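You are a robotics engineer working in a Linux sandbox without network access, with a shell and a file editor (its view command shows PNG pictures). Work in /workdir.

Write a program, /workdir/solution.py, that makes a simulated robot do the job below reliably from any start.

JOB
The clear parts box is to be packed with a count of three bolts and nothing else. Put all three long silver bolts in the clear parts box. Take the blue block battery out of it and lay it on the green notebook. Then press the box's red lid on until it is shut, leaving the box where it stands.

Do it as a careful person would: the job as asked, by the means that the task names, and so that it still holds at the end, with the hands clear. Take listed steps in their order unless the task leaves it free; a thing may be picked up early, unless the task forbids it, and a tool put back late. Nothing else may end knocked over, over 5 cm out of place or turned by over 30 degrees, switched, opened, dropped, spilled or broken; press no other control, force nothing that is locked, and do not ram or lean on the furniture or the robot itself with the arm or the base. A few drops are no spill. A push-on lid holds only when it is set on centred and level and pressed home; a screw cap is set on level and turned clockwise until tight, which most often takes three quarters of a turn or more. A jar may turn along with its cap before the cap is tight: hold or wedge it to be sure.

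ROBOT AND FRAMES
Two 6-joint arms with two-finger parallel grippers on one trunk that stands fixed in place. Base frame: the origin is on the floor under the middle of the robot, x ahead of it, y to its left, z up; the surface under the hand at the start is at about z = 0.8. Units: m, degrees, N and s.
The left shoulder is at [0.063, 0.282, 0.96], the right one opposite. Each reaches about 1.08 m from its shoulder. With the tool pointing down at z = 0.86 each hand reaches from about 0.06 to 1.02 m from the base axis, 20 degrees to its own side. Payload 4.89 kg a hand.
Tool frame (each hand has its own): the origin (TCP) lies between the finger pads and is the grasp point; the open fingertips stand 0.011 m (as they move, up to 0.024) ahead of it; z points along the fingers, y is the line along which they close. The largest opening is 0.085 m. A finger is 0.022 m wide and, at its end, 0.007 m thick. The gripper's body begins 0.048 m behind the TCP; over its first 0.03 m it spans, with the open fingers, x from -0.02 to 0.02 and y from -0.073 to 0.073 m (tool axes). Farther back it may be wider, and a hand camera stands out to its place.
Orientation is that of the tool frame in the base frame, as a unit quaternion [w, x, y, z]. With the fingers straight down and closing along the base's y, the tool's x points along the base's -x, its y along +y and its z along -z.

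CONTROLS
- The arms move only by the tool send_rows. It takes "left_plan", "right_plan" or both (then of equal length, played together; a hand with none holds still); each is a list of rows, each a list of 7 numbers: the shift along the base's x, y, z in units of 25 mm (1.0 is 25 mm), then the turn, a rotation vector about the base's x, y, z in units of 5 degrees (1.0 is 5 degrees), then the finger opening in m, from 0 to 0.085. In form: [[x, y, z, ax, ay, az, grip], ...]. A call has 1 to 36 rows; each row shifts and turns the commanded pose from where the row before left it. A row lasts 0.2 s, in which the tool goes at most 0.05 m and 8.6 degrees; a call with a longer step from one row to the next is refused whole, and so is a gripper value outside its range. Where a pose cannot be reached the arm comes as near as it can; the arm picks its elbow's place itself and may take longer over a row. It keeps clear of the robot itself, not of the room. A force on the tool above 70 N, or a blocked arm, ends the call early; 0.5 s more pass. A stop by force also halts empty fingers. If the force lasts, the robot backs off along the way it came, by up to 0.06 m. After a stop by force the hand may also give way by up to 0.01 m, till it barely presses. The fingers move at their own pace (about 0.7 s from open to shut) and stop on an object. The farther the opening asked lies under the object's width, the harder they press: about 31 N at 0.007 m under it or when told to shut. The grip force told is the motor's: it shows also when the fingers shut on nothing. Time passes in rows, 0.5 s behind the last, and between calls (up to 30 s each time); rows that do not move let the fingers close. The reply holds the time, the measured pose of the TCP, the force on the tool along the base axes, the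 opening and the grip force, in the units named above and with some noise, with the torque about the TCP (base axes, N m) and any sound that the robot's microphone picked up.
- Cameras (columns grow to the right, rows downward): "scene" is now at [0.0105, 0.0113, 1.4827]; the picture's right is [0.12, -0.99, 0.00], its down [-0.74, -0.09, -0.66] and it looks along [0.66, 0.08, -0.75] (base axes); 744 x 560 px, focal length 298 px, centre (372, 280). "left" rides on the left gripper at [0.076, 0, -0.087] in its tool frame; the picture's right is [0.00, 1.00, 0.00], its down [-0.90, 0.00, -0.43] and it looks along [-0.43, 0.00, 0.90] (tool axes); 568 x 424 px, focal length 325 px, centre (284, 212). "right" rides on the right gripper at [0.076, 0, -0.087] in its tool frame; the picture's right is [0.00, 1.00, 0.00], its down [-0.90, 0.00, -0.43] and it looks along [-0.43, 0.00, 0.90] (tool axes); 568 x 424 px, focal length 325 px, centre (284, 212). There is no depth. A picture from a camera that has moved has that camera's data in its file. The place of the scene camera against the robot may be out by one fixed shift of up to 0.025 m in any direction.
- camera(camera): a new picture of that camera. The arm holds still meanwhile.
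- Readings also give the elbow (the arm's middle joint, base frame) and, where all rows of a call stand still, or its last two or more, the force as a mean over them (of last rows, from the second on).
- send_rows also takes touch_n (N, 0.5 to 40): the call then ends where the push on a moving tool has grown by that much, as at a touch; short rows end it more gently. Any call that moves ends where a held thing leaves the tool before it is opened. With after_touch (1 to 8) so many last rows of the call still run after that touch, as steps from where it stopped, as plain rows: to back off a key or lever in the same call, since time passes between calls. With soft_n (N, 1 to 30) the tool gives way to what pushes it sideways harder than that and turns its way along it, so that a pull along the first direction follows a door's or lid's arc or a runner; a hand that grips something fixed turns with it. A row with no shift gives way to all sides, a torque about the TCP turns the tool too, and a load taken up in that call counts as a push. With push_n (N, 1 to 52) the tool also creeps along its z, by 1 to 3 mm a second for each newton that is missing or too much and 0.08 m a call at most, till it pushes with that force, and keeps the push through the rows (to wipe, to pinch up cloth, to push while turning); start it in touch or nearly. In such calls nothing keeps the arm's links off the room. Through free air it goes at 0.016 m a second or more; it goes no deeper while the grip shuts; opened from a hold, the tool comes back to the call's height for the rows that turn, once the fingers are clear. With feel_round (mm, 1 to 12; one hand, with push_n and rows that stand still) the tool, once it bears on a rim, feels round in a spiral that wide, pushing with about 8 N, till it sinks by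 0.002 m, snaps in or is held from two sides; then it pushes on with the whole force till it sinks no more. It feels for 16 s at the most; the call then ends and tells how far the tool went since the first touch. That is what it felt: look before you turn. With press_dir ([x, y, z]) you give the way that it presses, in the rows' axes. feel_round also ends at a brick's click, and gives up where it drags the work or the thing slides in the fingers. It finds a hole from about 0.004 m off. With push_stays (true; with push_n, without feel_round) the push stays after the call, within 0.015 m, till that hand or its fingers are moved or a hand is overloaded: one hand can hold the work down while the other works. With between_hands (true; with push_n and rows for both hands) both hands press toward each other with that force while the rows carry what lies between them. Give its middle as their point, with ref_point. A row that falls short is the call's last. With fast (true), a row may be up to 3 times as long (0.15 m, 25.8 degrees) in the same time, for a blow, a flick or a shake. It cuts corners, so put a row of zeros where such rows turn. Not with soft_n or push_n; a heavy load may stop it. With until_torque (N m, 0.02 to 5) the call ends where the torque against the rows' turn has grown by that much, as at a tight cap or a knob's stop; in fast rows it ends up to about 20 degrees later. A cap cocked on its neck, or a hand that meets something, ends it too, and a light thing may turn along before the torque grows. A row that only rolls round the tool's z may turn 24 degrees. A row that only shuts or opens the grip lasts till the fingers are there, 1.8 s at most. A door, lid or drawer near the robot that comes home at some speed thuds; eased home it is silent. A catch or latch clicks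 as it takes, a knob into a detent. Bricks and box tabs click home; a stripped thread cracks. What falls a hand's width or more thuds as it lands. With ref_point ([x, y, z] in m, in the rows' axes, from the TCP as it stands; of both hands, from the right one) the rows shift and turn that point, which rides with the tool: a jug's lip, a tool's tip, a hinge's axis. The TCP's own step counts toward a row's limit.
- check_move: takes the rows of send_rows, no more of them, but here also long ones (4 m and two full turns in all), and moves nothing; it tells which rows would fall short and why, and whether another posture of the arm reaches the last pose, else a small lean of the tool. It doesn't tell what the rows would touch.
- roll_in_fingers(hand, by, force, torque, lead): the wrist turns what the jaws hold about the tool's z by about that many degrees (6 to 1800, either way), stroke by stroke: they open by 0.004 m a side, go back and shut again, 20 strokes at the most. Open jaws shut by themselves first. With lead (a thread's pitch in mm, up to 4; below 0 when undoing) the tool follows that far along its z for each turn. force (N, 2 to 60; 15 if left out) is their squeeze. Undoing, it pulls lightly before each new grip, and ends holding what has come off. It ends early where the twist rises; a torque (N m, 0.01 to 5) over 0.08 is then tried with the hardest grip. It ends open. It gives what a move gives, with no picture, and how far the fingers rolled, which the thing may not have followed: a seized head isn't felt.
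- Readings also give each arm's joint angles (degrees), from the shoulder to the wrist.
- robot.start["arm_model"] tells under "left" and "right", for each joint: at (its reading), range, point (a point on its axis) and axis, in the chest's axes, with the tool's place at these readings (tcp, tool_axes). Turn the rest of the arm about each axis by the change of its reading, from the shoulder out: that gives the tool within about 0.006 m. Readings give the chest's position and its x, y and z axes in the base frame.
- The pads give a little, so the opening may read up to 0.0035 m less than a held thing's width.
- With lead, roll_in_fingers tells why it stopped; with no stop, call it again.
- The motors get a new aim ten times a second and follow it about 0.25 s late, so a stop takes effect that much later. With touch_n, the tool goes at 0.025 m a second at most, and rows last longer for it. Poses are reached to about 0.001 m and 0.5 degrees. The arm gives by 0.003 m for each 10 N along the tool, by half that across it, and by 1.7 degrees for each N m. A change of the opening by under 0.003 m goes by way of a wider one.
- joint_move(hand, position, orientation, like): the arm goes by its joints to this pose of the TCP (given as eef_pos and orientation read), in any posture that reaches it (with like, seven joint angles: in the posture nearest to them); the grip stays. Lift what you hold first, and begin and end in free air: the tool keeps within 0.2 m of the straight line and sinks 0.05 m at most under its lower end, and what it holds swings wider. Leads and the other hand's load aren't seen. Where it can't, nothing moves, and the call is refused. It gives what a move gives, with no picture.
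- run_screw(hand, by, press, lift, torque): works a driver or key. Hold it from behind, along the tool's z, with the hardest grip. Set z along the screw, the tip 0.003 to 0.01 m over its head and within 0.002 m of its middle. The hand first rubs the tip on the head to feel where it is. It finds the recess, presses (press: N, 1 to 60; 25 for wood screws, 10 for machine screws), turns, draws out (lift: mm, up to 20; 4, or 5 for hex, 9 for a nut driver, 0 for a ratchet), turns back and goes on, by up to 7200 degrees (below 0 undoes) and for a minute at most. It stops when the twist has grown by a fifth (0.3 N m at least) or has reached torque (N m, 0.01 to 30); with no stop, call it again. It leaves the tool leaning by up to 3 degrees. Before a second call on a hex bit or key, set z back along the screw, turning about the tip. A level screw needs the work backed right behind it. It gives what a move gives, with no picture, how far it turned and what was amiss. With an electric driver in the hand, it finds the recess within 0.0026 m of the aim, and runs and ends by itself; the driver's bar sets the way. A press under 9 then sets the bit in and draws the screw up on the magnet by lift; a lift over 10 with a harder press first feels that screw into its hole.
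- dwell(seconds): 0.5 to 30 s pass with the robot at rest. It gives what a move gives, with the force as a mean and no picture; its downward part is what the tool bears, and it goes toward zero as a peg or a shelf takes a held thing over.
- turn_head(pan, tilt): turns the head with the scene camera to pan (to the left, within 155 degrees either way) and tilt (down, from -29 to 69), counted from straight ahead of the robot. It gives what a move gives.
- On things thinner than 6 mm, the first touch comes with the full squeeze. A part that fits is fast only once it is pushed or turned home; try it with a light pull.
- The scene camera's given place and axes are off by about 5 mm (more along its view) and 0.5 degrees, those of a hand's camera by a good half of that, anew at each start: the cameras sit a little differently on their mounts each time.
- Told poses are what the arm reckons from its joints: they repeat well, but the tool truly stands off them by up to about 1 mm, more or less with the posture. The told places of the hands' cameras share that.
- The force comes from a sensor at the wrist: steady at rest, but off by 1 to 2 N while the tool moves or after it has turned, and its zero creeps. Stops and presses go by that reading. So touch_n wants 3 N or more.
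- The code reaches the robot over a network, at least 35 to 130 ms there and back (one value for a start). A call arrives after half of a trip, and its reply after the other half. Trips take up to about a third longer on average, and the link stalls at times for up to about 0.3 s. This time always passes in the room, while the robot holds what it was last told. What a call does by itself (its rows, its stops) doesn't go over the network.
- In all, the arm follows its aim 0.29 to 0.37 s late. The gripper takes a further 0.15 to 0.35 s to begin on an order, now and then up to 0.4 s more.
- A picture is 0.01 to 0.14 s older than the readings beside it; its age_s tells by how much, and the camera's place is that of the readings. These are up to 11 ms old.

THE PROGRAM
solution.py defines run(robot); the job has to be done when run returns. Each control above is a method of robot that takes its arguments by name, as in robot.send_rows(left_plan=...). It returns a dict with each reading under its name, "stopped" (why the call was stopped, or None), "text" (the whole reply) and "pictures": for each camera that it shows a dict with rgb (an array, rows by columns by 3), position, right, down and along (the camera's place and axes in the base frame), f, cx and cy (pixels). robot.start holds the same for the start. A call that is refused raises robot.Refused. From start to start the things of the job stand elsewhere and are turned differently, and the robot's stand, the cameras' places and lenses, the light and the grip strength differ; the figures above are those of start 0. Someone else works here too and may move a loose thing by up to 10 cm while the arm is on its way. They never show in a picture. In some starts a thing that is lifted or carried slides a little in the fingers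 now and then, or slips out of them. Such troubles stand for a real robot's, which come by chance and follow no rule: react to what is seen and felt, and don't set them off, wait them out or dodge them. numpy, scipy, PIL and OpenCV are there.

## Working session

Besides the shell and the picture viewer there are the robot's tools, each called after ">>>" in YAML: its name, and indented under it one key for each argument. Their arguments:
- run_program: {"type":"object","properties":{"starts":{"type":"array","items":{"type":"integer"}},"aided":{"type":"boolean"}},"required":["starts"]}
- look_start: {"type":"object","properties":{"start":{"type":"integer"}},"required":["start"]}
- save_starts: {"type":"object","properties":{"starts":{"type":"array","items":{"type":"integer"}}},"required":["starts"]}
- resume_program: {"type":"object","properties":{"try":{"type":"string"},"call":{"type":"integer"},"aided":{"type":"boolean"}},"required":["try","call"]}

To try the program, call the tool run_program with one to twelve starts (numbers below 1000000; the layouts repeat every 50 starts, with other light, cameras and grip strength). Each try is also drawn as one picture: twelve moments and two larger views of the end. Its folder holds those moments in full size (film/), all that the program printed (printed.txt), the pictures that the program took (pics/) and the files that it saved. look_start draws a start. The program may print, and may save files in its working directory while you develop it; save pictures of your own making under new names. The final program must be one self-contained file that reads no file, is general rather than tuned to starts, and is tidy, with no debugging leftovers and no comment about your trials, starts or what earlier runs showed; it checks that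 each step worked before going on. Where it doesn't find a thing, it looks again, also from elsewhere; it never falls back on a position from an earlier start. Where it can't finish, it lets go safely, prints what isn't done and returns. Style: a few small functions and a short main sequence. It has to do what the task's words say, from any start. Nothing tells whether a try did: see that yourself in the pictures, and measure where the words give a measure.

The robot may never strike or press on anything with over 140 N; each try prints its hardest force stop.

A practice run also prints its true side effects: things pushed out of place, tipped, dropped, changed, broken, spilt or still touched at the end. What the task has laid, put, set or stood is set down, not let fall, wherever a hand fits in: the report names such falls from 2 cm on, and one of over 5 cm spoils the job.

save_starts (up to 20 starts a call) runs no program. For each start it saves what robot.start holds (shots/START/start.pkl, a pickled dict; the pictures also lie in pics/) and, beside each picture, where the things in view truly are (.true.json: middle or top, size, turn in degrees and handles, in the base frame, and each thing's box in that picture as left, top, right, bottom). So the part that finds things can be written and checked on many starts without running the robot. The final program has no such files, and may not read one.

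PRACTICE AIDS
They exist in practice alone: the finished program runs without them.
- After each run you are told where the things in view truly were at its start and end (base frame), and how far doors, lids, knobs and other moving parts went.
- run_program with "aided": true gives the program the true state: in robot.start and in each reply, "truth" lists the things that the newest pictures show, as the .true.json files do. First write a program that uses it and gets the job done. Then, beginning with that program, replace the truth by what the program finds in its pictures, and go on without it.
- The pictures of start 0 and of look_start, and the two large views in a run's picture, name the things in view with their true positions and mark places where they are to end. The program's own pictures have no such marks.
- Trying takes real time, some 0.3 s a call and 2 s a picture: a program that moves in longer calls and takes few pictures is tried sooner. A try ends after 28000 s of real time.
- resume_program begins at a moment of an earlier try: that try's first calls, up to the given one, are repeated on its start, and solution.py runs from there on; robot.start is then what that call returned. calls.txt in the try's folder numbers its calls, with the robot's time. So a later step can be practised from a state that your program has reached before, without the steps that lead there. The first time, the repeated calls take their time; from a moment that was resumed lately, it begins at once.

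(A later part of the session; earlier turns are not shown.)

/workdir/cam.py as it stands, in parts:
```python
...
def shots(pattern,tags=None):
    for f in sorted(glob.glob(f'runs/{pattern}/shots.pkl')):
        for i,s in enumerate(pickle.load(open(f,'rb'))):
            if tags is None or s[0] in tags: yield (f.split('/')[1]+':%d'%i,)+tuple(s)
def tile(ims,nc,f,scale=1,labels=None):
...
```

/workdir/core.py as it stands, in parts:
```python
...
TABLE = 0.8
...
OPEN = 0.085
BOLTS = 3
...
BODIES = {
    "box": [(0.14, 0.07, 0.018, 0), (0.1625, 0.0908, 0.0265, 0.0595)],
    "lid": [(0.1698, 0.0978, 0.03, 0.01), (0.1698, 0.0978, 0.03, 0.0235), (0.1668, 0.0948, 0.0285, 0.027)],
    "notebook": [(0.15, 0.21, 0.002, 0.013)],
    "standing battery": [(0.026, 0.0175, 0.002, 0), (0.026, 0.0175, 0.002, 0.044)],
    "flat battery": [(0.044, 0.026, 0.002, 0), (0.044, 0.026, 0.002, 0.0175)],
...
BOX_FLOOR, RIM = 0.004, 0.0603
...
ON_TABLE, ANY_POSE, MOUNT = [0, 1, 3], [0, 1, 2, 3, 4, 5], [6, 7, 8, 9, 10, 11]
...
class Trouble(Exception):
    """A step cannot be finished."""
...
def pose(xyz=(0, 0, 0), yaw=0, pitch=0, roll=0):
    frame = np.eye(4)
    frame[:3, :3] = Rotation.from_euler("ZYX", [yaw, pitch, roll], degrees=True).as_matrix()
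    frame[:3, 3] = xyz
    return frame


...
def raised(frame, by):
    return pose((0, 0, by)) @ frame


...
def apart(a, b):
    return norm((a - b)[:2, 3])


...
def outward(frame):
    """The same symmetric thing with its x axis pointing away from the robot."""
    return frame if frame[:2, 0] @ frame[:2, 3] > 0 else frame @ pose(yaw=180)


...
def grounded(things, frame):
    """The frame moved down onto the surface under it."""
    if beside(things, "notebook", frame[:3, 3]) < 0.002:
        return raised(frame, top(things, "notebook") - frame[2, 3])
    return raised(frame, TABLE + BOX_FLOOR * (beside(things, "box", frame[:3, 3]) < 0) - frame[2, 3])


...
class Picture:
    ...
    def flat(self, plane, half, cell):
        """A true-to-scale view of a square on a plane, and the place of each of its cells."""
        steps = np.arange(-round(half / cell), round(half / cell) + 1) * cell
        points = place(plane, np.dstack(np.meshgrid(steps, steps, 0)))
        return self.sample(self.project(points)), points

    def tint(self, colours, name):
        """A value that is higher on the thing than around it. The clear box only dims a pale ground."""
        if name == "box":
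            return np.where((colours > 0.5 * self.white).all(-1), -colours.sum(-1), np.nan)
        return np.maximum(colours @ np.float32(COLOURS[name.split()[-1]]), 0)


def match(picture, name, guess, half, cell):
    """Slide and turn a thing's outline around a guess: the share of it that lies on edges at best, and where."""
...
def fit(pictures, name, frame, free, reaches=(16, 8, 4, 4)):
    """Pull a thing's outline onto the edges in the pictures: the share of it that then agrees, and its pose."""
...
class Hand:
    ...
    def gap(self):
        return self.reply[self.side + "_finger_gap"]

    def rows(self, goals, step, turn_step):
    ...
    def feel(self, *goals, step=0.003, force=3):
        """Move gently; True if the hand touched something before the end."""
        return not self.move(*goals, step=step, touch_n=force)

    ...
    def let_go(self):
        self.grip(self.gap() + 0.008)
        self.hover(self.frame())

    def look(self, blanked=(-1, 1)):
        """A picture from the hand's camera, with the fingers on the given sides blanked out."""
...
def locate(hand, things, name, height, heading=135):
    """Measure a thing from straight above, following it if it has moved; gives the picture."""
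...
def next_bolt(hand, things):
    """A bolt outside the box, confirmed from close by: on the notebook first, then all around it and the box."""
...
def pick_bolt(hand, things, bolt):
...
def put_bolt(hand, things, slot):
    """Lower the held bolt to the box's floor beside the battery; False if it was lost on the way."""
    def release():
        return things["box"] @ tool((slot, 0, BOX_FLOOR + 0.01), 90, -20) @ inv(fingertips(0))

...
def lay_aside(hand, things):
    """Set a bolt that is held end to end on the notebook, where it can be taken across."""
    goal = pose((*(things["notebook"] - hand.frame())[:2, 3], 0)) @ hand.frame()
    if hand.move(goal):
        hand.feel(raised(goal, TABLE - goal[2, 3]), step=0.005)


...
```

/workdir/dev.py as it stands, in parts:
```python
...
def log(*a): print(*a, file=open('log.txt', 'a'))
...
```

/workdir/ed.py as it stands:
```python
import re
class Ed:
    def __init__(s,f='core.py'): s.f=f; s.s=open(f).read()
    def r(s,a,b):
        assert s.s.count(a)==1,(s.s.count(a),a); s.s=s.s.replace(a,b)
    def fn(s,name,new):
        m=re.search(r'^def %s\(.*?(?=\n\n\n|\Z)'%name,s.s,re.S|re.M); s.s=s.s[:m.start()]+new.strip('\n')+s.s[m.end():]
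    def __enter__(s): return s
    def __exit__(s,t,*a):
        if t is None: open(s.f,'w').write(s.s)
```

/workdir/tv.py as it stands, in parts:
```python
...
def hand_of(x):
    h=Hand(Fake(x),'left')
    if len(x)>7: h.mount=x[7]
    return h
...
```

```bash
cd /workdir && sed -n 316,346p core.py; cat runs/016_start1/log.txt | cut -c1-170 | head -150
```

```text
    def move(self, *goals, step=0.035, **options):
        """Go through the goals in straight lines; False if something stopped the hand."""
        rows = self.rows(goals, step, min(7, 400 * step))
        for first in range(0, len(rows), 36):
            self.reply = self.robot.send_rows(**{self.side + "_plan": rows[first:first + 36]}, **options)
            if self.reply["stopped"]:
                return False
        return norm((self.frame() - goals[-1])[:3, 3]) < 0.006

    def way(self, goal):
        return [raised(end, TRAVEL - end[2, 3]) for end in (self.frame(), goal) if end[2, 3] < TRAVEL] + [goal]

    def travel(self, goal):
        return self.move(*self.way(goal))

    def hover(self, goal):
        return self.travel(raised(goal, max(TRAVEL - goal[2, 3], 0.04)))

    def feel(self, *goals, step=0.003, force=3):
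        """Move gently; True if the hand touched something before the end."""
        return not self.move(*goals, step=step, touch_n=force)

    def grip(self, opening):
        self.opening = min(opening, OPEN)
        self.reply = self.robot.send_rows(**{self.side + "_plan": [[0] * 6 + [self.opening]]})
        return self.gap()

    def let_go(self):
        self.grip(self.gap() + 0.008)
        self.hover(self.frame())
  t3 move <349.9 -549.4 1100.4|0.0 0.2 -0.2> err [-0.1  0.6  0.4] gap 0.0853 F [ 0.  0. -0.]  
  t5 move <499.4 350.1 1150.2|-0.1 0.1 -0.1> err [-0.6  0.1  0.2] gap 0.0853 F [-1.  0. -0.]  
      TRUE long bolt [0.725, 0.105, 0.817] 40.0 0
      TRUE clear parts box [0.905, 0.156, 0.83] -135.0 0
      TRUE long bolt [0.648, 0.042, 0.817] 40.0 0
      TRUE long bolt [0.776, 0.044, 0.817] 40.0 0
      TRUE block battery [0.88, 0.131, 0.828] -135.0 0
      TRUE notebook [0.711, 0.042, 0.806] 130.0 0
  t16 move <591.5 -203.7 996.1|-135.0 10.9 -10.7> err [-0.5  0.3 -0.2] gap 0.0853 F [-4. -3.  2.]  
      TRUE lid [0.619, -0.18, 0.818] -135.0 0
  look #0 view<locate
fit lid -> [1 <618.9 -182.1 797.2|44.9 0.3 -0.4>]
  t22 move <667.7 -165.0 927.4|20.2 -5.0 13.8> err [ 0.9 -0.3  1.1] gap 0.0853 F [0. 1. 0.]  
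  look #1 view<locate
fit lid -> [1 <617.9 -179.9 797.3|44.9 0.1 -0.0>]
  t26 move <600.1 -132.6 956.6|109.9 -14.4 -5.1> err [-0.4 -0.5  0.3] gap 0.0853 F [ 2.  3. -2.]  
  look #2 view<locate
fit lid -> [1 <616.9 -181.1 797.4|44.9 0.4 -0.3>]
fit lid -> [1 <618.0 -181.0 800.0|44.7 0.0 0.0>]
  t29 move <883.7 204.2 936.1|135.2 -10.6 -10.3> err [-0.3  0.2 -0.2] gap 0.0853 F [ 2.  4. -1.]  
  look #3 view<locate
fit box -> [0.9708 <904.4 154.8 800.0|44.7 0.0 0.0>]
  t32 move <698.6 103.9 1035.7|109.8 -14.1 -5.5> err [ 0.   0.1 -0.6] gap 0.0853 F [ 1.  4. -2.]  
  look #4 view<locate
fit notebook -> [0.9667 <707.6 43.7 800.0|129.4 0.0 0.0>]
find_bolts -> [<644.8 40.7 810.0|40.0 0.0 0.0> <724.4 106.1 810.0|40.0 0.0 0.0> <777.1 43.3 810.0|40.0 0.0 0.0>]
  t34 move <628.0 88.0 916.2|110.0 -14.2 -5.2> err [ 0.6 -0.5 -0.1] gap 0.0853 F [ 2.  4. -1.]  
  look #5 view<next_bolt
find_bolts -> [<648.4 41.1 810.0|40.0 0.0 0.0>]
choose_grip -> [<648.4 41.1 836.6|40.0 0.0 -0.0> 0.02]
  t37 move <649.2 41.1 909.6|40.2 0.2 0.2> err [ 0.8  0.  -0.4] gap 0.0202 F [ 1.  2. -1.]  
  t41 feel <647.3 41.1 842.5|39.9 0.2 -0.3> err [-1.1  0.  -0.1] gap 0.0202 F [ 0. -0.  0.]  
  t42 feel <647.4 41.5 836.9|39.9 -0.2 -0.2> err [-1.   0.4 16.3] gap 0.0205 F [0. 0. 0.] TOUCH 
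  grip 0.0000 -> 0.0 F [ 0.  0. -0.]  
  t45 move <647.6 41.0 909.8|39.9 -0.2 -0.2> err [ 0.2 -0.4 -0.2] gap 0.0 F [ 0.  0. -1.]  
pick_bolt -> False
  grip 0.0080 -> 0.0079 F [-0.  0. -1.]  
  t48 move <647.5 41.1 950.2|39.9 -0.2 -0.2> err [0.  0.1 0.4] gap 0.0079 F [ 0.  0. -1.]  
  t51 move <868.8 191.3 935.4|135.2 -10.9 -10.4> err [ 0.3  0.5 -0.9] gap 0.085 F [ 1.  1. -2.]  
      TRUE long bolt [0.726, 0.104, 0.816] 40.0 30
      TRUE long bolt [0.673, -0.02, 0.816] 52.0 90
      TRUE long bolt [0.777, 0.042, 0.816] 40.0 30
  look #6 view<locate
fit box -> [1 <904.7 154.5 800.0|44.7 0.0 0.0>]
CHANGE False 291
  t54 move <689.8 90.5 1036.5|110.0 -14.3 -5.6> err [-0.4 -1.   0.2] gap 0.085 F [ 1.  2. -2.]  
  look #7 view<locate
fit notebook -> [0.975 <707.5 43.3 800.0|129.5 0.0 0.0>]
find_bolts -> [<725.9 104.8 810.0|36.0 0.0 0.0> <776.5 40.2 810.0|36.0 0.0 0.0> <671.2 -20.9 810.0|48.0 0.0 0.0>]
  t56 move <709.1 153.0 916.5|110.0 -13.8 -4.9> err [0.6 0.4 0.2] gap 0.085 F [ 1.  2. -2.]  
  look #8 view<next_bolt
find_bolts -> [<725.7 103.4 810.0|36.0 0.0 0.0>]
choose_grip -> [<725.7 103.4 836.6|36.0 0.0 -0.0> 0.02]
  t59 move <725.6 102.6 909.9|36.0 0.2 0.1> err [-0.1 -0.8 -0.1] gap 0.0194 F [-0.  0. -1.]  
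  t63 feel <726.0 104.3 842.6|36.0 -0.3 0.0> err [0.3 0.9 0. ] gap 0.0194 F [ 0. -0.  0.]  
  t64 feel <725.9 104.3 836.9|36.0 -0.3 0.0> err [ 0.2  0.9 16.3] gap 0.0194 F [ 0. -1.  1.] TOUCH 
  grip 0.0000 -> 0.0036 F [ 0. -0.  1.]  
  t67 move <725.9 104.3 909.3|36.0 -0.3 0.0> err [ 0.   0.  -0.7] gap 0.0036 F [ 0. -1. -0.]  
pick_bolt -> True
  t71 move <916.1 178.3 910.2|134.7 -14.1 -14.1> err [0.1 1.1 0.2] gap 0.0036 F [ 1.  2. -1.]  
      TRUE long bolt [0.922, 0.174, 0.892] 136.0 34
      TRUE notebook [0.711, 0.041, 0.806] 130.0 0
  look #9 put_bolt<g
fit box -> [1 <905.1 154.9 800.0|44.8 0.0 0.0>]
  t75 feel <915.7 178.3 836.8|134.6 -14.1 -14.1> err [-0.7  0.7  0.2] gap 0.0036 F [-1. -1.  0.]  
put_bolt -> True
  grip 0.0116 -> 0.0119 F [-1. -0.  0.]  
  t78 move <915.9 178.1 910.2|134.6 -14.1 -14.1> err [ 0.2 -0.2  0.2] gap 0.0119 F [ 0. -1. -1.]  
  t80 move <869.3 190.9 935.8|135.3 -10.6 -10.6> err [ 0.2  0.  -0.5] gap 0.0853 F [ 0. -0. -0.]  
      TRUE long bolt [0.929, 0.178, 0.806] 129.0 150
      TRUE clear parts box [0.906, 0.157, 0.83] -135.0 0
      TRUE block battery [0.881, 0.132, 0.828] -135.0 0
  look #10 view<locate
fit box -> [1 <905.3 156.4 800.0|44.7 0.0 0.0>]
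CHANGE True 530
  t82 move <690.1 90.6 1036.8|110.0 -14.1 -4.9> err [-0.  -0.5  0.5] gap 0.085 F [ 1. -1. -1.]  
  look #11 view<locate
fit notebook -> [0.9708 <707.6 43.1 800.0|129.4 0.0 0.0>]
find_bolts -> [<776.5 40.1 810.0|36.0 0.0 0.0> <671.3 -21.1 810.0|48.0 0.0 0.0>]
  t84 move <759.3 87.4 916.1|110.0 -14.0 -5.0> err [ 0.2 -0.5 -0.2] gap 0.0853 F [-0. -1. -0.]  
  look #12 view<next_bolt
find_bolts -> [<777.4 42.1 810.0|40.0 0.0 0.0>]
choose_grip -> [<777.4 42.1 836.6|40.0 0.0 -0.0> 0.02]
  t88 move <777.0 42.2 910.3|39.9 -0.2 -0.2> err [-0.4  0.1  0.3] gap 0.0202 F [-1. -2.  1.]  
  t91 feel <776.9 42.4 842.5|40.0 -0.0 0.5> err [-0.5  0.3 -0.1] gap 0.0202 F [-0. -0.  0.]  
  t93 feel <776.9 42.3 836.9|40.0 -0.1 -0.0> err [-0.5  0.2 16.3] gap 0.0202 F [-0.  0.  1.] TOUCH 
  grip 0.0000 -> 0.0036 F [0. 0. 1.]  
  t96 move <776.9 42.2 909.1|40.0 -0.1 -0.0> err [ 0.  -0.1 -0.9] gap 0.0036 F [ 0. -0. -1.]  
pick_bolt -> True
  t99 move <911.3 174.1 910.3|134.6 -14.5 -14.0> err [-0.3 -0.1  0.3] gap 0.004 F [ 1.  2. -2.]  
      TRUE long bolt [0.917, 0.169, 0.892] 135.0 26
  look #13 put_bolt<g
fit box -> [0.9462 <905.7 156.7 800.0|44.7 0.0 0.0>]
  t103 feel <911.5 174.1 836.8|135.0 -14.0 -14.2> err [-0.5 -0.4  0.2] gap 0.004 F [-0.  0.  0.]  
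put_bolt -> True
  grip 0.0120 -> 0.0119 F [-0.  0.  1.]  
  t106 move <911.5 174.1 910.3|134.8 -14.1 -14.1> err [0.1 0.  0.3] gap 0.0119 F [-0.  0.  0.]  
  t108 move <869.5 192.6 935.9|134.8 -10.3 -10.8> err [-0.2 -0.1 -0.4] gap 0.0853 F [0. 0. 0.]  
      TRUE long bolt [0.915, 0.158, 0.807] 168.0 30
  look #14 view<locate
fit box -> [1 <905.4 156.4 800.0|44.8 0.0 0.0>]
CHANGE True 687
  t110 move <690.4 91.2 1035.7|110.3 -14.2 -5.1> err [ 0.2  0.3 -0.6] gap 0.0853 F [ 0. -0.  0.]  
  look #15 view<locate
fit notebook -> [0.9708 <707.8 43.1 800.0|129.4 0.0 0.0>]
find_bolts -> [<670.9 -21.9 810.0|48.0 0.0 0.0>]
  t112 move <653.1 26.1 916.9|110.0 -14.1 -5.0> err [-0.4  0.1  0.6] gap 0.0853 F [-0. -1.  0.]  
  look #16 view<next_bolt
find_bolts -> [<672.7 -19.5 810.0|52.0 0.0 0.0>]
choose_grip -> [<672.7 -19.5 836.6|52.0 0.0 -0.0> 0.02]
  t115 move <672.4 -19.8 909.7|52.0 -0.1 0.1> err [-0.3 -0.3 -0.3] gap 0.0205 F [-0. -2.  1.]  
  t119 feel <673.4 -19.8 842.3|52.0 -0.1 0.1> err [ 0.7 -0.3 -0.3] gap 0.0205 F [0. 0. 0.]  
  t120 feel <672.8 -20.3 836.7|52.0 0.0 0.0> err [ 0.1 -0.8 16.1] gap 0.0205 F [-0.  0.  0.] TOUCH 
  grip 0.0000 -> 0.004 F [-0. -0.  1.]  
  t123 move <672.4 -19.7 910.0|52.0 0.1 -0.5> err [-0.4  0.7  0. ] gap 0.004 F [ 0. -0. -1.]  
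pick_bolt -> True
  t127 move <906.3 169.1 909.8|134.8 -14.5 -14.2> err [-0.4 -0.1 -0.2] gap 0.004 F [ 0.  1. -1.]  
      TRUE long bolt [0.912, 0.165, 0.89] 137.0 105
  look #17 put_bolt<g
fit box -> [0.9565 <905.9 156.6 800.0|-135.2 0.0 0.0>]
  t130 feel <908.4 168.8 836.7|134.7 -14.0 -14.1> err [ 1.2 -0.7  0.1] gap 0.0036 F [ 0.  0. -0.]  
put_bolt -> True
  grip 0.0116 -> 0.0119 F [ 0.  0. -0.]  
  t133 move <908.1 168.8 909.8|134.7 -14.0 -14.0> err [-0.3  0.  -0.2] gap 0.0119 F [ 1. -0. -1.]  
  t136 move <870.2 192.9 935.4|134.8 -11.0 -10.5> err [ 0.3  0.3 -0.9] gap 0.085 F [ 1. -0. -0.]  
      TRUE long bolt [0.917, 0.166, 0.808] 139.0 162
      TRUE long bolt [0.915, 0.158, 0.807] 169.0 30
  look #18 view<locate
fit box -> [1 <905.5 156.5 800.0|44.7 0.0 0.0>]
CHANGE True 505
  t137 move <869.2 192.4 1026.6|135.3 -10.3 -10.9> err [-0.3 -0.   0.3] gap 0.085 F [-0. -0. -1.]  
  look #19 view<locate
fit box -> [1 <905.2 156.2 800.0|44.7 0.0 0.0>]
  t139 move <869.6 192.0 976.5|134.8 -10.9 -10.3> err [ 0.1 -0.4  0.2] gap 0.0853 F [-0.  0. -1.]  
  look #20 view<find_battery
  t140 move <844.4 166.5 916.7|135.2 -10.3 -10.5> err [ 0.4 -0.4  0.4] gap 0.085 F [ 0.  0. -0.]  
  look #21 view<find_battery
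fit standing battery -> [1 <880.8 131.6 804.0|44.8 0.0 0.0>]
find_battery -> [standing battery <880.8 131.6 804.0|44.8 0.0 0.0>]
choose_grip -> [<871.0 141.4 856.4|-45.2 -19.9 -19.7> 0.039]
  t147 move <870.0 141.0 908.5|-45.3 -19.8 -19.7> err [-1.  -0.4 -1.5] gap 0.0389 F [-3. -5.  3.]  
  t150 feel <871.6 141.1 856.5|-45.2 -19.7 -19.7> err [ 0.6 -0.3  0.1] gap 0.0389 F [-0. -0.  0.]  
  grip 0.0000 -> 0.0263 F [-0. -1.  1.]  
  t158 move <702.1 72.9 864.1|100.1 -61.0 -11.0> err [-0.1 -0.4 -1.1] gap 0.0263 F [ 0.  4. -3.]  
  t161 feel <702.1 73.6 834.4|100.1 -61.1 -11.1> err [-0.1  0.3 11.2] gap 0.0263 F [-0.  0.  1.] TOUCH 
lay_battery -> True
  grip 0.0343 -> 0.0346 F [-1. -0. -0.]  
  t164 move <701.9 73.2 909.7|100.1 -61.1 -11.1> err [-0.2 -0.4 -0.3] gap 0.0346 F [-0.  0. -1.]  
  t167 move <671.9 79.7 1026.1|135.0 -10.9 -10.3> err [ 0.1  0.6 -0.2] gap 0.0853 F [ 3.  1. -2.]  
      TRUE long bolt [0.917, 0.166, 0.808] 139.0 161
```

```bash
cd /workdir && cat cam.py; cat tr.py | head -30; cat mont.py
```

```text
import json,numpy as np,cv2
def load(f):
    c={k:np.array(v) for k,v in json.load(open(f.replace('.png','.json'))).items()}
    c['rgb']=cv2.imread(f)[:,:,::-1].copy(); return c
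def ray(c,u,v): return c['along']+c['right']*(u-c['cx'])/c['f']+c['down']*(v-c['cy'])/c['f']
def hit(c,u,v,n,d):
    r=ray(c,u,v); n=np.array(n); return c['position']+r*(d-n@c['position'])/(n@r)
def proj(c,P):
    d=np.asarray(P)-c['position']; z=d@c['along']
    return np.stack([c['cx']+c['f']*(d@c['right'])/z,c['cy']+c['f']*(d@c['down'])/z],-1)
def ortho(c,o,ex,ey,w,h,res=0.0002):
    X,Y=np.meshgrid((np.arange(int(w/res))-int(w/res)/2)*res,(np.arange(int(h/res))-int(h/res)/2)*res)
    P=np.array(o)+X[...,None]*np.array(ex)+Y[...,None]*np.array(ey)
    uv=proj(c,P).astype(np.float32)
    return cv2.remap(c['rgb'],uv[...,0],uv[...,1],cv2.INTER_CUBIC)
def grid(im,res=0.0002,step=0.01):
    im=im.copy(); h,w=im.shape[:2]; s=int(round(step/res))
    for k in range(-30,31):
        x=w//2+k*s; y=h//2+k*s
        if 0<=x<w: im[::4,x]=(0,255,255); cv2.putText(im,str(int(k*step*1000)),(x+1,10),0,0.33,(255,255,0))
        if 0<=y<h: im[y,::4]=(0,255,255); cv2.putText(im,str(int(k*step*1000)),(1,y-1),0,0.33,(255,255,0))
    return im
def save(f,im): cv2.imwrite(f,im[:,:,::-1] if im.ndim==3 else im)
import pickle,glob
def shots(pattern,tags=None):
    for f in sorted(glob.glob(f'runs/{pattern}/shots.pkl')):
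        for i,s in enumerate(pickle.load(open(f,'rb'))):
            if tags is None or s[0] in tags: yield (f.split('/')[1]+':%d'%i,)+tuple(s)
def tile(ims,nc,f,scale=1,labels=None):
    ims=[cv2.resize(i if i.ndim==3 else np.dstack([i]*3),None,fx=scale,fy=scale,interpolation=cv2.INTER_AREA if scale<1 else cv2.INTER_CUBIC) for i in ims]
    h=max(i.shape[0] for i in ims); w=max(i.shape[1] for i in ims)
    W=np.zeros((h*((len(ims)+nc-1)//nc),w*nc,3),np.uint8)
    for k,i in enumerate(ims):
        i=np.ascontiguousarray(i)
        if labels: cv2.putText(i,labels[k],(2,12),0,0.42,(0,0,0),3); cv2.putText(i,labels[k],(2,12),0,0.42,(255,255,0))
        W[h*(k//nc):h*(k//nc)+i.shape[0],w*(k%nc):w*(k%nc)+i.shape[1]]=i
    save(f,W)
import json,pickle,glob,sys,numpy as np
def truth(s):
    T={}
    for c in ('scene','left','right'):
        for t in json.load(open(f'shots/{s}/pics/000_{c}.true.json'))['things']:
            T[(t['name'],tuple(t['centre']))]=t
    return list(T.values())
if __name__=='__main__':
  names=set()
  for s in range(int(sys.argv[1]),int(sys.argv[2])):
    st=pickle.load(open(f'shots/{s}/start.pkl','rb'))
    print('==',s,st['left_eef_pos'],st['right_eef_pos'],st['chest position'],st['head pan, tilt'],st['pictures']['scene']['f'],st['pictures']['left']['f'])
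    for t in sorted(truth(s),key=lambda t:t['name']):
        names.add(t['name'])
        if t['name'] in('long bolt','clear parts box','block battery','notebook','lid'): print('  ',t['name'],t['centre'],t['size'],t['yaw'],t['tilt'],t['foot_top_z'])
  print(names)
import sys
from PIL import Image, ImageDraw
out=sys.argv[1]; nc=int(sys.argv[2]); fs=sys.argv[3:]
ims=[Image.open(f).convert('RGB') for f in fs]
w=max(i.width for i in ims); h=max(i.height for i in ims)
W=Image.new('RGB',(w*nc,h*((len(ims)+nc-1)//nc)))
for k,i in enumerate(ims):
    ImageDraw.Draw(i).text((3,3),fs[k][-34:],fill=(255,255,0))
    W.paste(i,(w*(k%nc),h*(k//nc)))
W.save(out)
```

```bash
cd /workdir && cat runs/016_start1/log.txt | cut -c1-170 | sed -n 150,200p; cat > t1.py <<'E'
from tv import *
S=list(shots('016_start1'))
ims=[S[i][2]['rgb'] for i in (3,6,23,24)]
tile(ims,2,'o.png',1,[S[i][0]+S[i][1] for i in (3,6,23,24)])
E
python3 t1.py
```

```text
      TRUE long bolt [0.917, 0.166, 0.808] 139.0 161
      TRUE block battery [0.707, 0.046, 0.822] 10.0 90
  look #22 view<locate
fit notebook -> [0.9667 <708.3 42.4 800.0|129.6 0.0 0.0>]
  t169 move <666.7 108.8 976.8|134.9 -10.8 -10.8> err [ 0.6 -0.8  0.5] gap 0.0853 F [ 3.  0. -2.]  
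  look #23 view<find_battery
  t170 move <670.9 79.8 915.8|134.9 -10.2 -10.6> err [ 0.3  0.2 -0.5] gap 0.0853 F [ 2.  1. -2.]  
  look #24 view<find_battery
fit standing battery -> [0.5125 <710.9 37.6 813.0|100.1 0.0 0.0>]
find_battery -> [standing battery <710.9 37.6 813.0|-79.9 0.0 0.0>]
choose_grip -> [<724.5 40.1 865.4|-169.9 -4.9 27.6> 0.039]
  t181 move <723.2 40.6 911.2|-170.0 -4.9 27.6> err [-1.3  0.5  1.2] gap 0.0392 F [-4. -6.  3.]  
  t183 feel <724.1 39.9 864.9|-169.8 -4.9 27.4> err [-0.4 -0.2 -0.5] gap 0.0392 F [1. 0. 0.]  
  grip 0.0000 -> 0.0 F [ 1.  1. -1.]  
lay_battery -> False
  grip 0.0080 -> 0.0079 F [ 0.  1. -1.]  
  t188 move <723.9 39.5 909.7|-169.8 -4.9 27.4> err [-0.3  0.2 -0.3] gap 0.0079 F [-0.  0. -0.]  
  t199 move <869.5 193.5 1024.4|135.0 -10.6 -10.3> err [ 0.3  1.3 -1.9] gap 0.085 F [ 7.  7. -5.]  
  look #25 view<locate
fit box -> [1 <905.2 156.2 800.0|44.8 0.0 0.0>]
  t201 move <688.1 75.4 976.6|135.2 -10.6 -10.9> err [-0.1  0.1  0.3] gap 0.085 F [ 7.  8. -5.]  
  look #26 view<find_battery
  t203 move <671.6 79.2 915.4|135.2 -10.6 -10.8> err [-0.1 -0.6 -0.9] gap 0.085 F [ 7.  7. -5.]  
  look #27 view<find_battery
fit flat battery -> [1 <707.5 43.1 813.0|99.8 0.0 0.0>]
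find_battery -> [flat battery <707.5 43.1 813.0|-80.2 0.0 0.0>]
choose_grip -> [<707.5 43.1 841.6|-80.2 -0.0 -0.0> 0.039]
  t210 move <709.4 42.7 909.2|-80.3 -0.0 -0.4> err [ 1.9 -0.4 -0.8] gap 0.0392 F [ 2.  1. -2.]  
  t213 feel <707.6 42.4 841.8|-80.3 -0.0 0.2> err [ 0.1 -0.7  0.2] gap 0.0392 F [-0.  0.  1.]  
  grip 0.0000 -> 0.0263 F [-0.  1.  0.]  
  t221 move <708.5 42.8 872.7|100.0 0.2 0.0> err [ 0.3 -0.3  0.7] gap 0.0263 F [ 4.  5. -4.]  
  t225 feel <709.0 42.5 842.0|100.0 0.2 0.0> err [ 0.8 -0.6 12. ] gap 0.0263 F [-0.  0.  0.] TOUCH 
lay_battery -> True
  grip 0.0343 -> 0.0346 F [ 0.  0. -0.]  
  t227 move <708.7 43.2 910.0|100.0 0.2 0.0> err [-0.3  0.7  0. ] gap 0.0346 F [ 0. -0. -1.]  
  t229 move <671.7 78.5 1025.8|135.2 -10.8 -10.7> err [-0.6  0.1 -0.5] gap 0.085 F [ 0.  0. -0.]  
      TRUE block battery [0.71, 0.04, 0.822] -170.0 90
  look #28 view<locate
fit notebook -> [0.9667 <708.2 42.5 800.0|129.6 0.0 0.0>]
  t230 move <673.0 78.2 977.1|135.2 -10.8 -10.7> err [-0.  -0.3  0.8] gap 0.085 F [0. 1. 1.]  
  look #29 view<find_battery
fit flat battery -> [1 <709.0 41.1 813.0|99.9 0.0 0.0>]
find_battery -> [flat battery <709.0 41.1 813.0|-80.1 0.0 0.0>]
  t240 move <583.5 -217.6 1027.5|-135.1 10.5 -10.3> err [ 1.5 -0.6  1.2] gap 0.085 F [-5. -6.  2.]  
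  look #30 view<locate
fit lid -> [1 <618.0 -180.9 799.9|44.7 0.2 -0.5>]
seated <618.0 -180.9 799.9|44.7 0.2 -0.5> -> False
  t244 move <869.4 120.2 985.7|-135.0 10.4 -10.4> err [ 0.2 -0.1 -0.6] gap 0.085 F [-5. -6.  3.]  
  look #31 view<locate
fit box -> [1 <905.6 156.7 800.0|44.7 0.0 0.0>]
choose_grip -> [<549.7 -248.3 824.5|-135.2 7.9 -8.8> 0.065]
```

View /workdir/o.png

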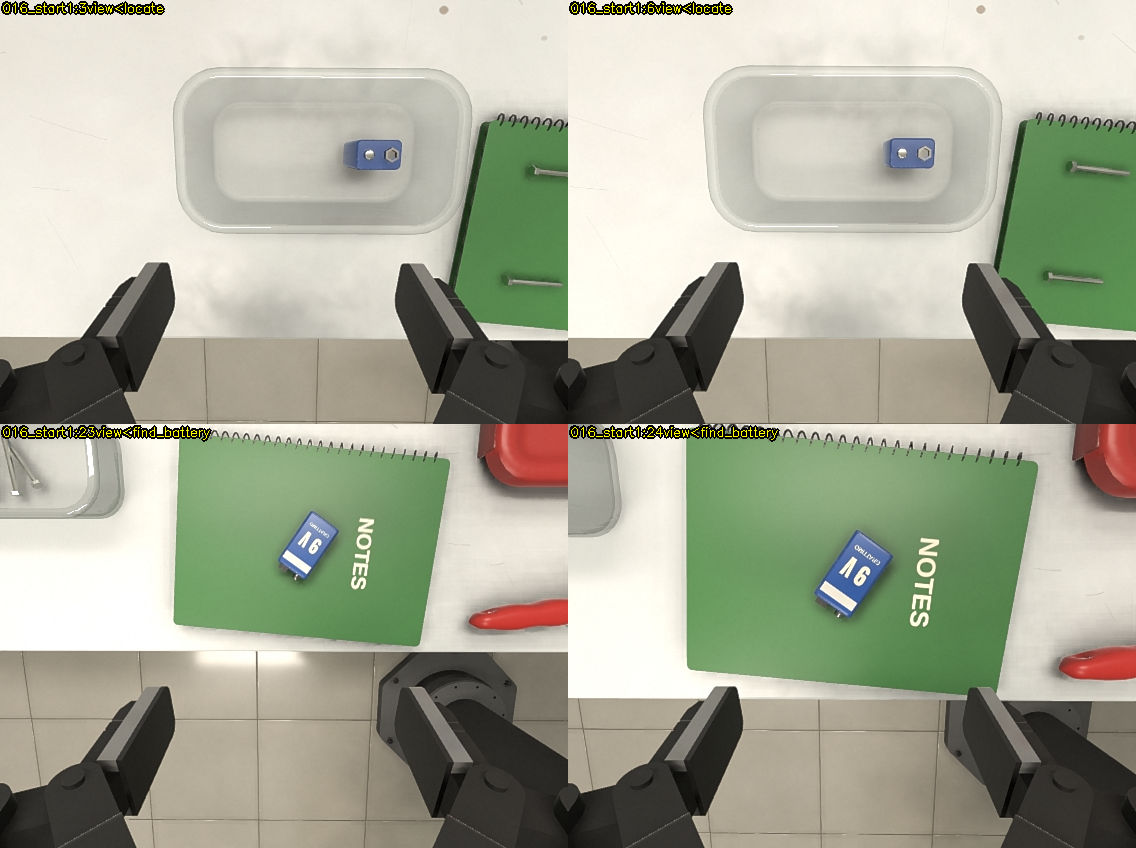

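```bash
cd /workdir && cat > t1.py <<'E'
from tv import *
import re
ims=[];lab=[]
for run in ('016_start1','016_start2','016_start7'):
    S=list(shots(run)); L=open(f'runs/{run}/log.txt').read().split('find_battery')[0]
    prev=None
    for m in re.finditer(r'look #(\d+) view<locate\nfit box -> \[\S+ <(\S+) (\S+) \S+\|(\S+) .*\n(CHANGE \w+)?',L):
        i=int(m[1]); 
        if prev is not None and not m[5]: continue
        box=outward(pose((float(m[2])/1000,float(m[3])/1000,0.8),float(m[4])))
        p=hand_of(S[i]).look()
        view,_=p.flat(raised(box,0.007),0.068,0.001)
        fl=np.log(np.nan_to_num(view[35:-35]).mean(2)+15)
        fl=fl-ndimage.median_filter(fl,15)
        if prev is not None:
            ch=np.maximum(fl-cv2.dilate(prev,None),cv2.erode(prev,None)-fl)
            ch2=np.maximum(fl-cv2.dilate(prev,np.ones((5,5))),cv2.erode(prev,np.ones((5,5)))-fl)
            print(run,i,m[5],[(ch>t).sum() for t in (0.03,0.05,0.08,0.12)],[(ch2>t).sum() for t in (0.03,0.05,0.08,0.12)])
            ims+=[np.uint8(np.nan_to_num(view[35:-35])),np.uint8(np.clip(ch*1500,0,255))]; lab+=[f'{run[-1]}:{i}',m[5]]
        prev=fl
tile(ims,4,'o.png',2,lab)
E
python3 t1.py | sed 's/np.int64//g'
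```

```text
016_start1 6 CHANGE False [(342), (305), (253), (185)] [(179), (152), (113), (78)]
016_start1 10 CHANGE True [(413), (327), (225), (153)] [(387), (316), (222), (150)]
016_start1 14 CHANGE True [(412), (290), (202), (155)] [(354), (261), (191), (143)]
016_start1 18 CHANGE True [(357), (264), (197), (144)] [(276), (216), (167), (120)]
016_start2 7 CHANGE True [(704), (466), (290), (202)] [(383), (257), (163), (108)]
016_start2 11 CHANGE True [(410), (294), (211), (170)] [(298), (228), (169), (141)]
016_start2 15 CHANGE True [(492), (304), (214), (153)] [(395), (254), (194), (145)]
016_start7 6 CHANGE False [(121), (74), (34), (13)] [(20), (8), (1), (0)]
016_start7 9 CHANGE False [(38), (21), (8), (2)] [(29), (17), (6), (0)]
016_start7 13 CHANGE True [(302), (233), (179), (146)] [(281), (221), (176), (142)]
016_start7 17 CHANGE True [(475), (309), (232), (171)] [(399), (276), (216), (161)]
016_start7 21 CHANGE True [(365), (261), (208), (172)] [(315), (233), (195), (168)]
```

View /workdir/o.png

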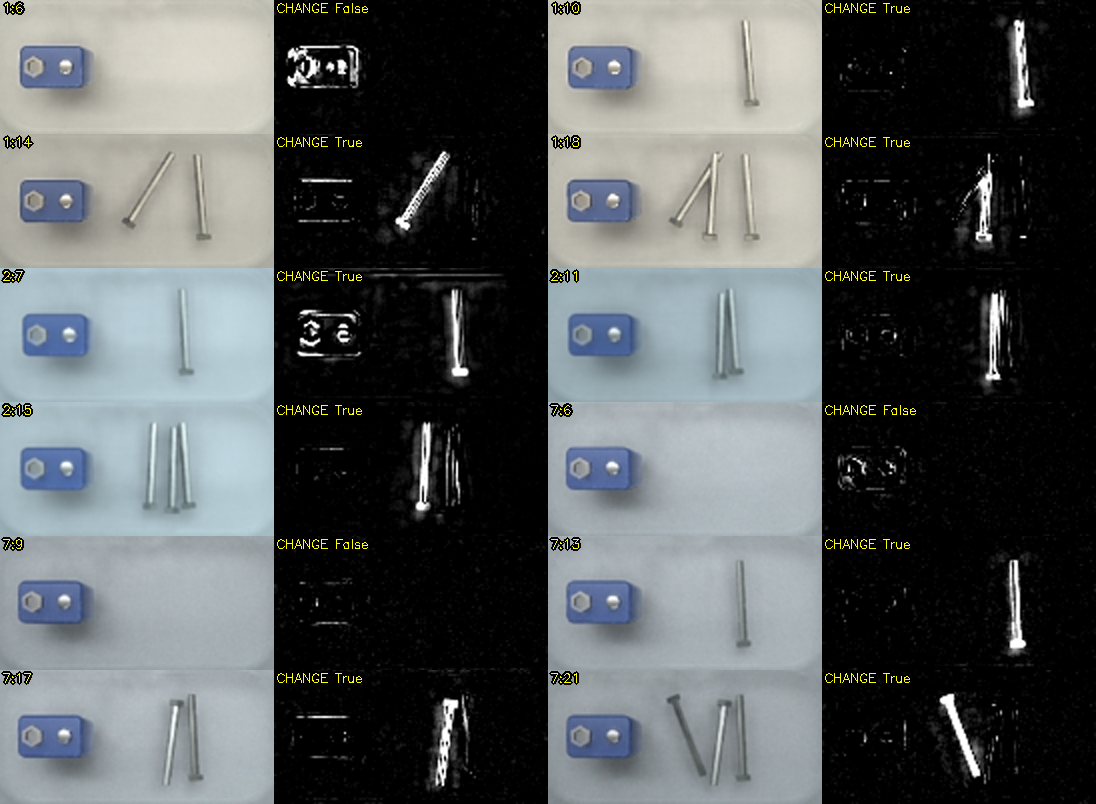

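```bash
cd /workdir && grep -n -B14 -A3 -m1 "CHANGE" runs/016_start2/log.txt | cut -c1-170; grep "TRUE clear" runs/016_start2/log.txt;  grep "fit box" runs/016_start2/log.txt | head -4; cat > t1.py <<'E'
from tv import *
import re
for run in ('016_start1','016_start2','016_start7'):
    S=list(shots(run)); L=open(f'runs/{run}/log.txt').read().split('find_battery')[0]
    for m in re.finditer(r'look #(\d+) view<locate\nfit box -> \[\S+ <(\S+) (\S+) \S+\|(\S+) .*\n(CHANGE \w+)?',L):
        i=int(m[1]); 
        box=outward(pose((float(m[2])/1000,float(m[3])/1000,0.8),float(m[4])))
        p=hand_of(S[i]).look()
        view=np.nan_to_num(p.flat(raised(box,0.007),0.068,0.001)[0][35:-35])
        floor,blue=np.log(cv2.blur(view.mean(2),(2,2))+15),p.tint(view,'battery')
        ok=cv2.dilate(blue,np.ones((13,13)))<np.median(blue)+30
        d=abs(floor-ndimage.median_filter(floor,25))
        print(run,i,m[5],[int((ok&(d>t)).sum()) for t in (0.05,0.08,0.1,0.12)],blue.max(),np.median(blue))
E
python3 t1.py
```

```text
38-      TRUE long bolt [0.993, 0.174, 0.891] 136.0 32
39-      TRUE long bolt [0.747, 0.082, 0.816] 134.0 30
40-  look #6 put_bolt<g
41-fit box -> [1 <976.5 156.4 800.0|44.9 0.0 0.0>]
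42-  t53 feel <987.3 179.5 835.6|135.0 -13.9 -14.3> err [-0.4  0.3 -1. ] gap 0.0035 F [-1. -0.  0.]  
43-put_bolt -> True
44-  grip 0.0115 -> 0.0121 F [-0. -0.  0.]  
45-  t56 move <987.5 179.6 909.7|135.0 -14.0 -14.3> err [ 0.2  0.  -0.3] gap 0.0121 F [-0. -0.  0.]  
46-  t58 move <940.5 192.6 936.2|135.0 -10.7 -11.0> err [-0.1  0.2 -0.1] gap 0.0851 F [-0. -0. -0.]  
47-      TRUE long bolt [0.996, 0.176, 0.807] 133.0 30
48-      TRUE clear parts box [0.978, 0.16, 0.83] -135.0 0
49-      TRUE block battery [0.953, 0.135, 0.828] -135.0 0
50-  look #7 view<locate
51-fit box -> [1 <978.6 161.0 800.0|44.8 0.0 0.0>]
52:CHANGE True 967
53-  t61 move <734.0 62.0 1036.2|109.8 -13.6 -4.9> err [ 0.1 -0.1 -0.1] gap 0.0851 F [-0. -0.  0.]  
54-      TRUE long bolt [0.759, -0.045, 0.816] 134.0 30
55-  look #8 view<locate
      TRUE clear parts box [0.976, 0.156, 0.83] -135.0 0
      TRUE clear parts box [0.978, 0.16, 0.83] -135.0 0
      TRUE clear parts box [0.978, 0.161, 0.83] -135.0 0
fit box -> [1 <976.5 156.3 800.0|44.9 0.0 0.0>]
fit box -> [1 <976.5 156.4 800.0|44.9 0.0 0.0>]
fit box -> [1 <978.6 161.0 800.0|44.8 0.0 0.0>]
fit box -> [1 <978.5 161.1 800.0|44.8 0.0 0.0>]
016_start1 3 None [255, 98, 28, 17] 63.734375 0.0
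016_start1 6 CHANGE False [214, 54, 6, 0] 60.916992 0.0
016_start1 10 CHANGE True [592, 334, 233, 173] 63.814453 0.0
016_start1 14 CHANGE True [914, 453, 326, 265] 56.875 0.0
016_start1 18 CHANGE True [1093, 627, 485, 374] 59.463867 0.0
016_start1 19 None [923, 560, 426, 315] 63.98828 0.0
016_start2 3 None [626, 310, 225, 190] 73.90625 27.957031
016_start2 7 CHANGE True [470, 254, 181, 144] 90.0 29.992188
016_start2 11 CHANGE True [745, 430, 356, 315] 82.58789 27.0
016_start2 15 CHANGE True [1040, 671, 535, 455] 90.94922 29.0
016_start2 16 None [1106, 670, 507, 354] 95.12305 29.978516
016_start7 3 None [270, 104, 50, 13] 79.21094 14.958984
016_start7 6 CHANGE False [300, 154, 62, 35] 77.203125 14.755859
016_start7 9 CHANGE False [336, 134, 61, 27] 71.6875 13.912109
016_start7 13 CHANGE True [685, 413, 308, 265] 74.53125 13.99707
016_start7 17 CHANGE True [953, 603, 452, 375] 75.96875 14.0
016_start7 21 CHANGE True [1362, 811, 630, 534] 70.0 12.46875
016_start7 22 None [1104, 808, 667, 575] 68.0 12.302734
```

```bash
cd /workdir && cat > t2.py <<'E'
from ed import Ed
with Ed() as e:
    e.fn('box_floor','''
def box_floor(hand, things):
    """How far each millimetre of the box's floor stands out from its surroundings, leaving out the battery."""
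    picture = locate(hand, things, "box", 0.24)
    view = np.nan_to_num(picture.flat(raised(things["box"], BOX_FLOOR + 0.003), 0.068, 0.001)[0][37:-37])
    shade, blue = np.log(view.mean(2) + 15), picture.tint(view, "battery")
    return abs(shade - ndimage.median_filter(shade, 21)) * (cv2.dilate(blue, np.ones((13, 13))) < np.median(blue) + 30)
''')
    e.fn('pack_bolts','''
def pack_bolts(hand, things):
    """Bolts that slip into the box on the way are counted from the change on its floor."""
    locate(hand, things, "box", 0.3)
    floor, put, slipped_in = box_floor(hand, things), 0, 0
    for _ in range(20):
        bolt = next_bolt(hand, things, all_around=put + slipped_in < BOLTS) if put < BOLTS else None
        if bolt is None:
            break
        held = pick_bolt(hand, things, bolt)
        if held and hand.gap() > 0.02:
            held = lay_aside(hand, things)
        delivered = bool(held) and put_bolt(hand, things, 0.018 - 0.004 * put)
        hand.let_go()
        before, floor = floor, box_floor(hand, things)
        changed = np.sum(floor > cv2.dilate(before, None) + 0.06) > 50
        put, slipped_in = put + delivered, slipped_in + (changed and not delivered)
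        log("CHANGE", delivered, np.sum(floor > cv2.dilate(before, None) + 0.06))
    if bolt is not None or put + slipped_in < BOLTS:
        raise Trouble(f"only {put + slipped_in} of the {BOLTS} bolts are in the box")
''')
    e.r('def next_bolt(hand, things):','def next_bolt(hand, things, all_around):')
    e.r('''        for (y, heading), x in product(((0, 135), (-0.1, 45), (0.07, 90)), (0, 0.12, -0.12, 0.24, -0.24)):
            near = middle @ pose((x, y, 0))
            yield hand.view(near, 0.27, heading), near
''','''        for (y, heading), x in product(((0, 135), (-0.1, 45), (0.07, 90)), (0, 0.12, -0.12, 0.24, -0.24)):
            if all_around:
                near = middle @ pose((x, y, 0))
                yield hand.view(near, 0.27, heading), near
''')
    e.fn('find_battery','''
def battery_in(picture, guess):
    """How well the battery's best fitting body (standing or lying) agrees with the picture, its pose and that body."""
    found = [(0, guess, None)]
    for body in (name for name in BODIES if "battery" in name):
        score, frame = match(picture, body, guess, 0.16, 0.0015)
        if score > 0.55:
            agreement, frame = fit([picture], body, frame, ON_TABLE, (8, 6, 4))
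            found.append((score + agreement, outward(frame), body))
    return max(found, key=lambda option: option[0])


def find_battery(hand, things, near):
    for battery in (near, things["box"], things["notebook"], (things["box"] + things["notebook"]) / 2):
        for height in (0.28, 0.22, 0.22):
            guess = grounded(things, pose((*battery[:2, 3], TABLE)))
            _, battery, body = battery_in(hand.view(guess, height), guess)
            if body is None:
                break
            if apart(battery, guess) < 0.015:
                return body, battery
    raise Trouble("the battery is not to be seen")
''')
E
python3 t2.py; cat > t1.py <<'E'
from tv import *
import re
for run in ('016_start1','016_start2','016_start7'):
    S=list(shots(run)); L=open(f'runs/{run}/log.txt').read().split('find_battery')[0]; prev=None
    for m in re.finditer(r'look #(\d+) view<locate\nfit box -> \[\S+ <(\S+) (\S+) \S+\|(\S+) .*\n(CHANGE \w+)?',L):
        i=int(m[1]); 
        if prev is not None and not m[5]: continue
        box=outward(pose((float(m[2])/1000,float(m[3])/1000,0.8),float(m[4])))
        p=hand_of(S[i]).look(); core.locate=lambda *a:p
        fl=box_floor(None,{'box':box})
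        if prev is not None: print(run,i,m[5],[int((fl>cv2.dilate(prev,None)+t).sum()) for t in (0.04,0.06,0.08,0.1)])
        prev=fl
for x in shots('0*'):
    t=[t for t in x[3] if t['name']=='block battery']
    if not t or 'batt' not in x[1]: continue
    t=t[0]; p=hand_of(x).look(); c=t['centre']
    g=pose((*c[:2],0.804 if t['tilt']<45 else 0.813))
    if apart(p.frame,g)>0.02: continue
    out=[]
    for body in (n for n in BODIES if 'batt' in n):
        s,f=match(p,body,g,0.06,0.0015); a,f=fit([p],body,f,ON_TABLE,(8,6,4)); out+=[(body[:4],round(s,2),round(float(a),2))]
    print(x[0],t['tilt'],out)
E
python3 t1.py
```

```text
016_start1 6 CHANGE False [1, 1, 0, 0]
016_start1 10 CHANGE True [373, 331, 275, 214]
016_start1 14 CHANGE True [288, 198, 172, 143]
016_start1 18 CHANGE True [246, 201, 172, 153]
016_start2 7 CHANGE True [342, 256, 184, 137]
016_start2 11 CHANGE True [299, 229, 186, 148]
016_start2 15 CHANGE True [285, 219, 191, 157]
016_start7 6 CHANGE False [0, 0, 0, 0]
016_start7 9 CHANGE False [0, 0, 0, 0]
016_start7 13 CHANGE True [330, 270, 231, 196]
016_start7 17 CHANGE True [297, 233, 192, 168]
016_start7 21 CHANGE True [309, 226, 198, 186]
013_start0:20 0 [('stan', 0.81, 1.0), ('flat', 0.41, 0.31), ('edge', 0.53, 0.61)]
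013_start0:23 90 [('stan', 0.76, 0.51), ('flat', 0.51, 0.45), ('edge', 0.88, 1.0)]
016_start1:21 0 [('stan', 0.83, 1.0), ('flat', 0.4, 0.32), ('edge', 0.53, 0.61)]
016_start1:24 90 [('stan', 0.85, 0.52), ('flat', 0.85, 1.0), ('edge', 0.52, 0.55)]
016_start1:26 90 [('stan', 0.88, 0.5), ('flat', 0.87, 1.0), ('edge', 0.51, 0.65)]
016_start1:27 90 [('stan', 0.86, 0.5), ('flat', 0.85, 1.0), ('edge', 0.51, 0.54)]
016_start1:29 90 [('stan', 0.83, 0.49), ('flat', 0.86, 1.0), ('edge', 0.52, 0.67)]
016_start1:39 90 [('stan', 0.84, 0.5), ('flat', 0.87, 1.0), ('edge', 0.53, 0.66)]
016_start2:18 0 [('stan', 0.8, 1.0), ('flat', 0.4, 0.33), ('edge', 0.58, 0.6)]
016_start2:21 90 [('stan', 0.88, 0.5), ('flat', 0.89, 1.0), ('edge', 0.54, 0.6)]
016_start2:31 90 [('stan', 0.84, 0.49), ('flat', 0.9, 1.0), ('edge', 0.58, 0.68)]
016_start7:24 0 [('stan', 0.84, 1.0), ('flat', 0.39, 0.32), ('edge', 0.58, 0.42)]
016_start7:27 90 [('stan', 0.85, 0.5), ('flat', 0.87, 1.0), ('edge', 0.52, 0.55)]
016_start7:47 90 [('stan', 0.82, 0.5), ('flat', 0.86, 1.0), ('edge', 0.56, 0.67)]
```

```bash
cd /workdir && cat > t2.py <<'E'
from ed import Ed
with Ed() as e:
    e.r('''        self.opening, self.mount = OPEN, np.eye(4)
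''','''        self.opening, self.aloft, self.mount = OPEN, True, np.eye(4)
''')
    e.r('''        rows = self.rows(goals, step, min(7, 400 * step))
''','''        rows, self.aloft = self.rows(goals, step, min(7, 400 * step)), "touch_n" not in options
''')
    e.r('''    def let_go(self):
''','''    def let_go(self):
        """Open the fingers and draw back; what is still held in the air is set down first."""
        if self.aloft and self.opening == 0 and self.gap() > 0.002:
            self.feel(raised(self.frame(), TABLE - self.frame()[2, 3]), step=0.005)
''')
    e.r('''        score, frame = match(picture, "box", things["box"], 0.12, 0.004)
        before, things["box"] = things["box"], outward(fit([picture], "box", frame, ON_TABLE)[1])
        if apart(before, things["box"]) < 0.004:
            break
    hand.feel(release(), step=0.005)
    return True
''','''        agreement, box = fit([picture], "box", match(picture, "box", things["box"], 0.12, 0.004)[1], ON_TABLE)
        before, things["box"] = things["box"], outward(box)
        if agreement > 0.6 and apart(before, box) < 0.004:
            hand.feel(release(), step=0.005)
            return hand.frame()[2, 3] < TABLE + RIM
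    return False
''')
E
python3 t2.py; cat core.py dev.py > solution.py; grep -A6 -h "SLIP\|left the tool" runs/0*/log.txt runs/0*/printed.txt | grep -E "SLIP|left the|TRUE lid" | cut -c1-140 | head -40
```

```text
left go [ 0.6313 -0.009   0.91  ] err [  0.3   0.  -51.6] 0.32 F [1.6, -0.2, -2.2] gap 0.0 21.9 stopped in row 2 (left hand): the held thing
left go [ 0.6917 -0.0886  0.91  ] err [  1.2   1.3 -52.9] 0.36 F [1.3, -0.6, -2.2] gap 0.0 24.1 stopped in row 2 (left hand): the held thing
left go [ 0.6917 -0.0882  0.8374] err [ 0.  -0.1  3.7] 0.0 F [0.8, -0.7, 1.3] gap 0.0 22.4 stopped in row 1 (left hand): the held thing left
left go [ 0.6917 -0.0885  0.91  ] err [  1.4   0.2 -52. ] 0.26 F [0.4, 0.2, -0.3] gap 0.0 25.4 stopped in row 2 (left hand): the held thing 
[0.8793 0.1641 0.9054] F [-3.1, -3.2, 3.2] T [0.42, -0.23, 0.21] gap 0.0 stopped in row 11 (left hand): the held thing left the tool; the co
[ 0.6516 -0.1308  0.8993] F [-0.9, -0.2, -0.1] T [0.02, -0.08, 0.0] gap 0.0 stopped in row 7 (left hand): the held thing left the tool; the 
[0.942  0.1389 0.9064] F [0.4, 0.9, 1.0] T [-0.13, 0.13, -0.06] gap 0.0 stopped in row 8 (left hand): the held thing left the tool; the comm
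[0.9762 0.1665 0.9061] F [0.0, 1.4, -0.1] T [-0.26, 0.06, -0.05] gap 0.0 stopped in row 8 (left hand): the held thing left the tool; the com
[ 0.6226 -0.2463  0.8996] F [-0.4, -0.1, -0.3] T [0.01, -0.05, 0.0] gap 0.0 stopped in row 4 (left hand): the held thing left the tool; the 
  t47 move <847.5 136.3 914.2|136.1 -10.5 -10.0> err [-68.7 -42.    4.2] gap 0.0 F [-0. -1.  2.] SLIP 
  t226 move <550.3 -247.9 920.2|-134.9 7.8 -8.6> err [-0.1  0.  -0.1] gap 0.0 F [ 0. -0. -0.] SLIP 
      TRUE lid [0.622, -0.177, 0.818] -135.0 0
  t250 move <553.2 -244.2 919.8|-135.8 8.1 -9.0> err [-0.2 -0.1 -0. ] gap 0.0 F [-0.  0. -1.] SLIP 
      TRUE lid [0.627, -0.172, 0.818] -136.0 0
  t276 move <561.0 -233.9 921.0|-136.7 7.7 -8.8> err [-134.2 -181.1    1.4] gap 0.0 F [-1.  0.  0.] SLIP 
      TRUE lid [0.624, -0.176, 0.818] -148.0 0
    log('  t%.0f' % r['clock'], 'feel' if 'touch_n' in k else 'move', fmt(self.frame()), 'err', (self.frame() - goals[-1])[:3, 3] * 1000, 'g
```

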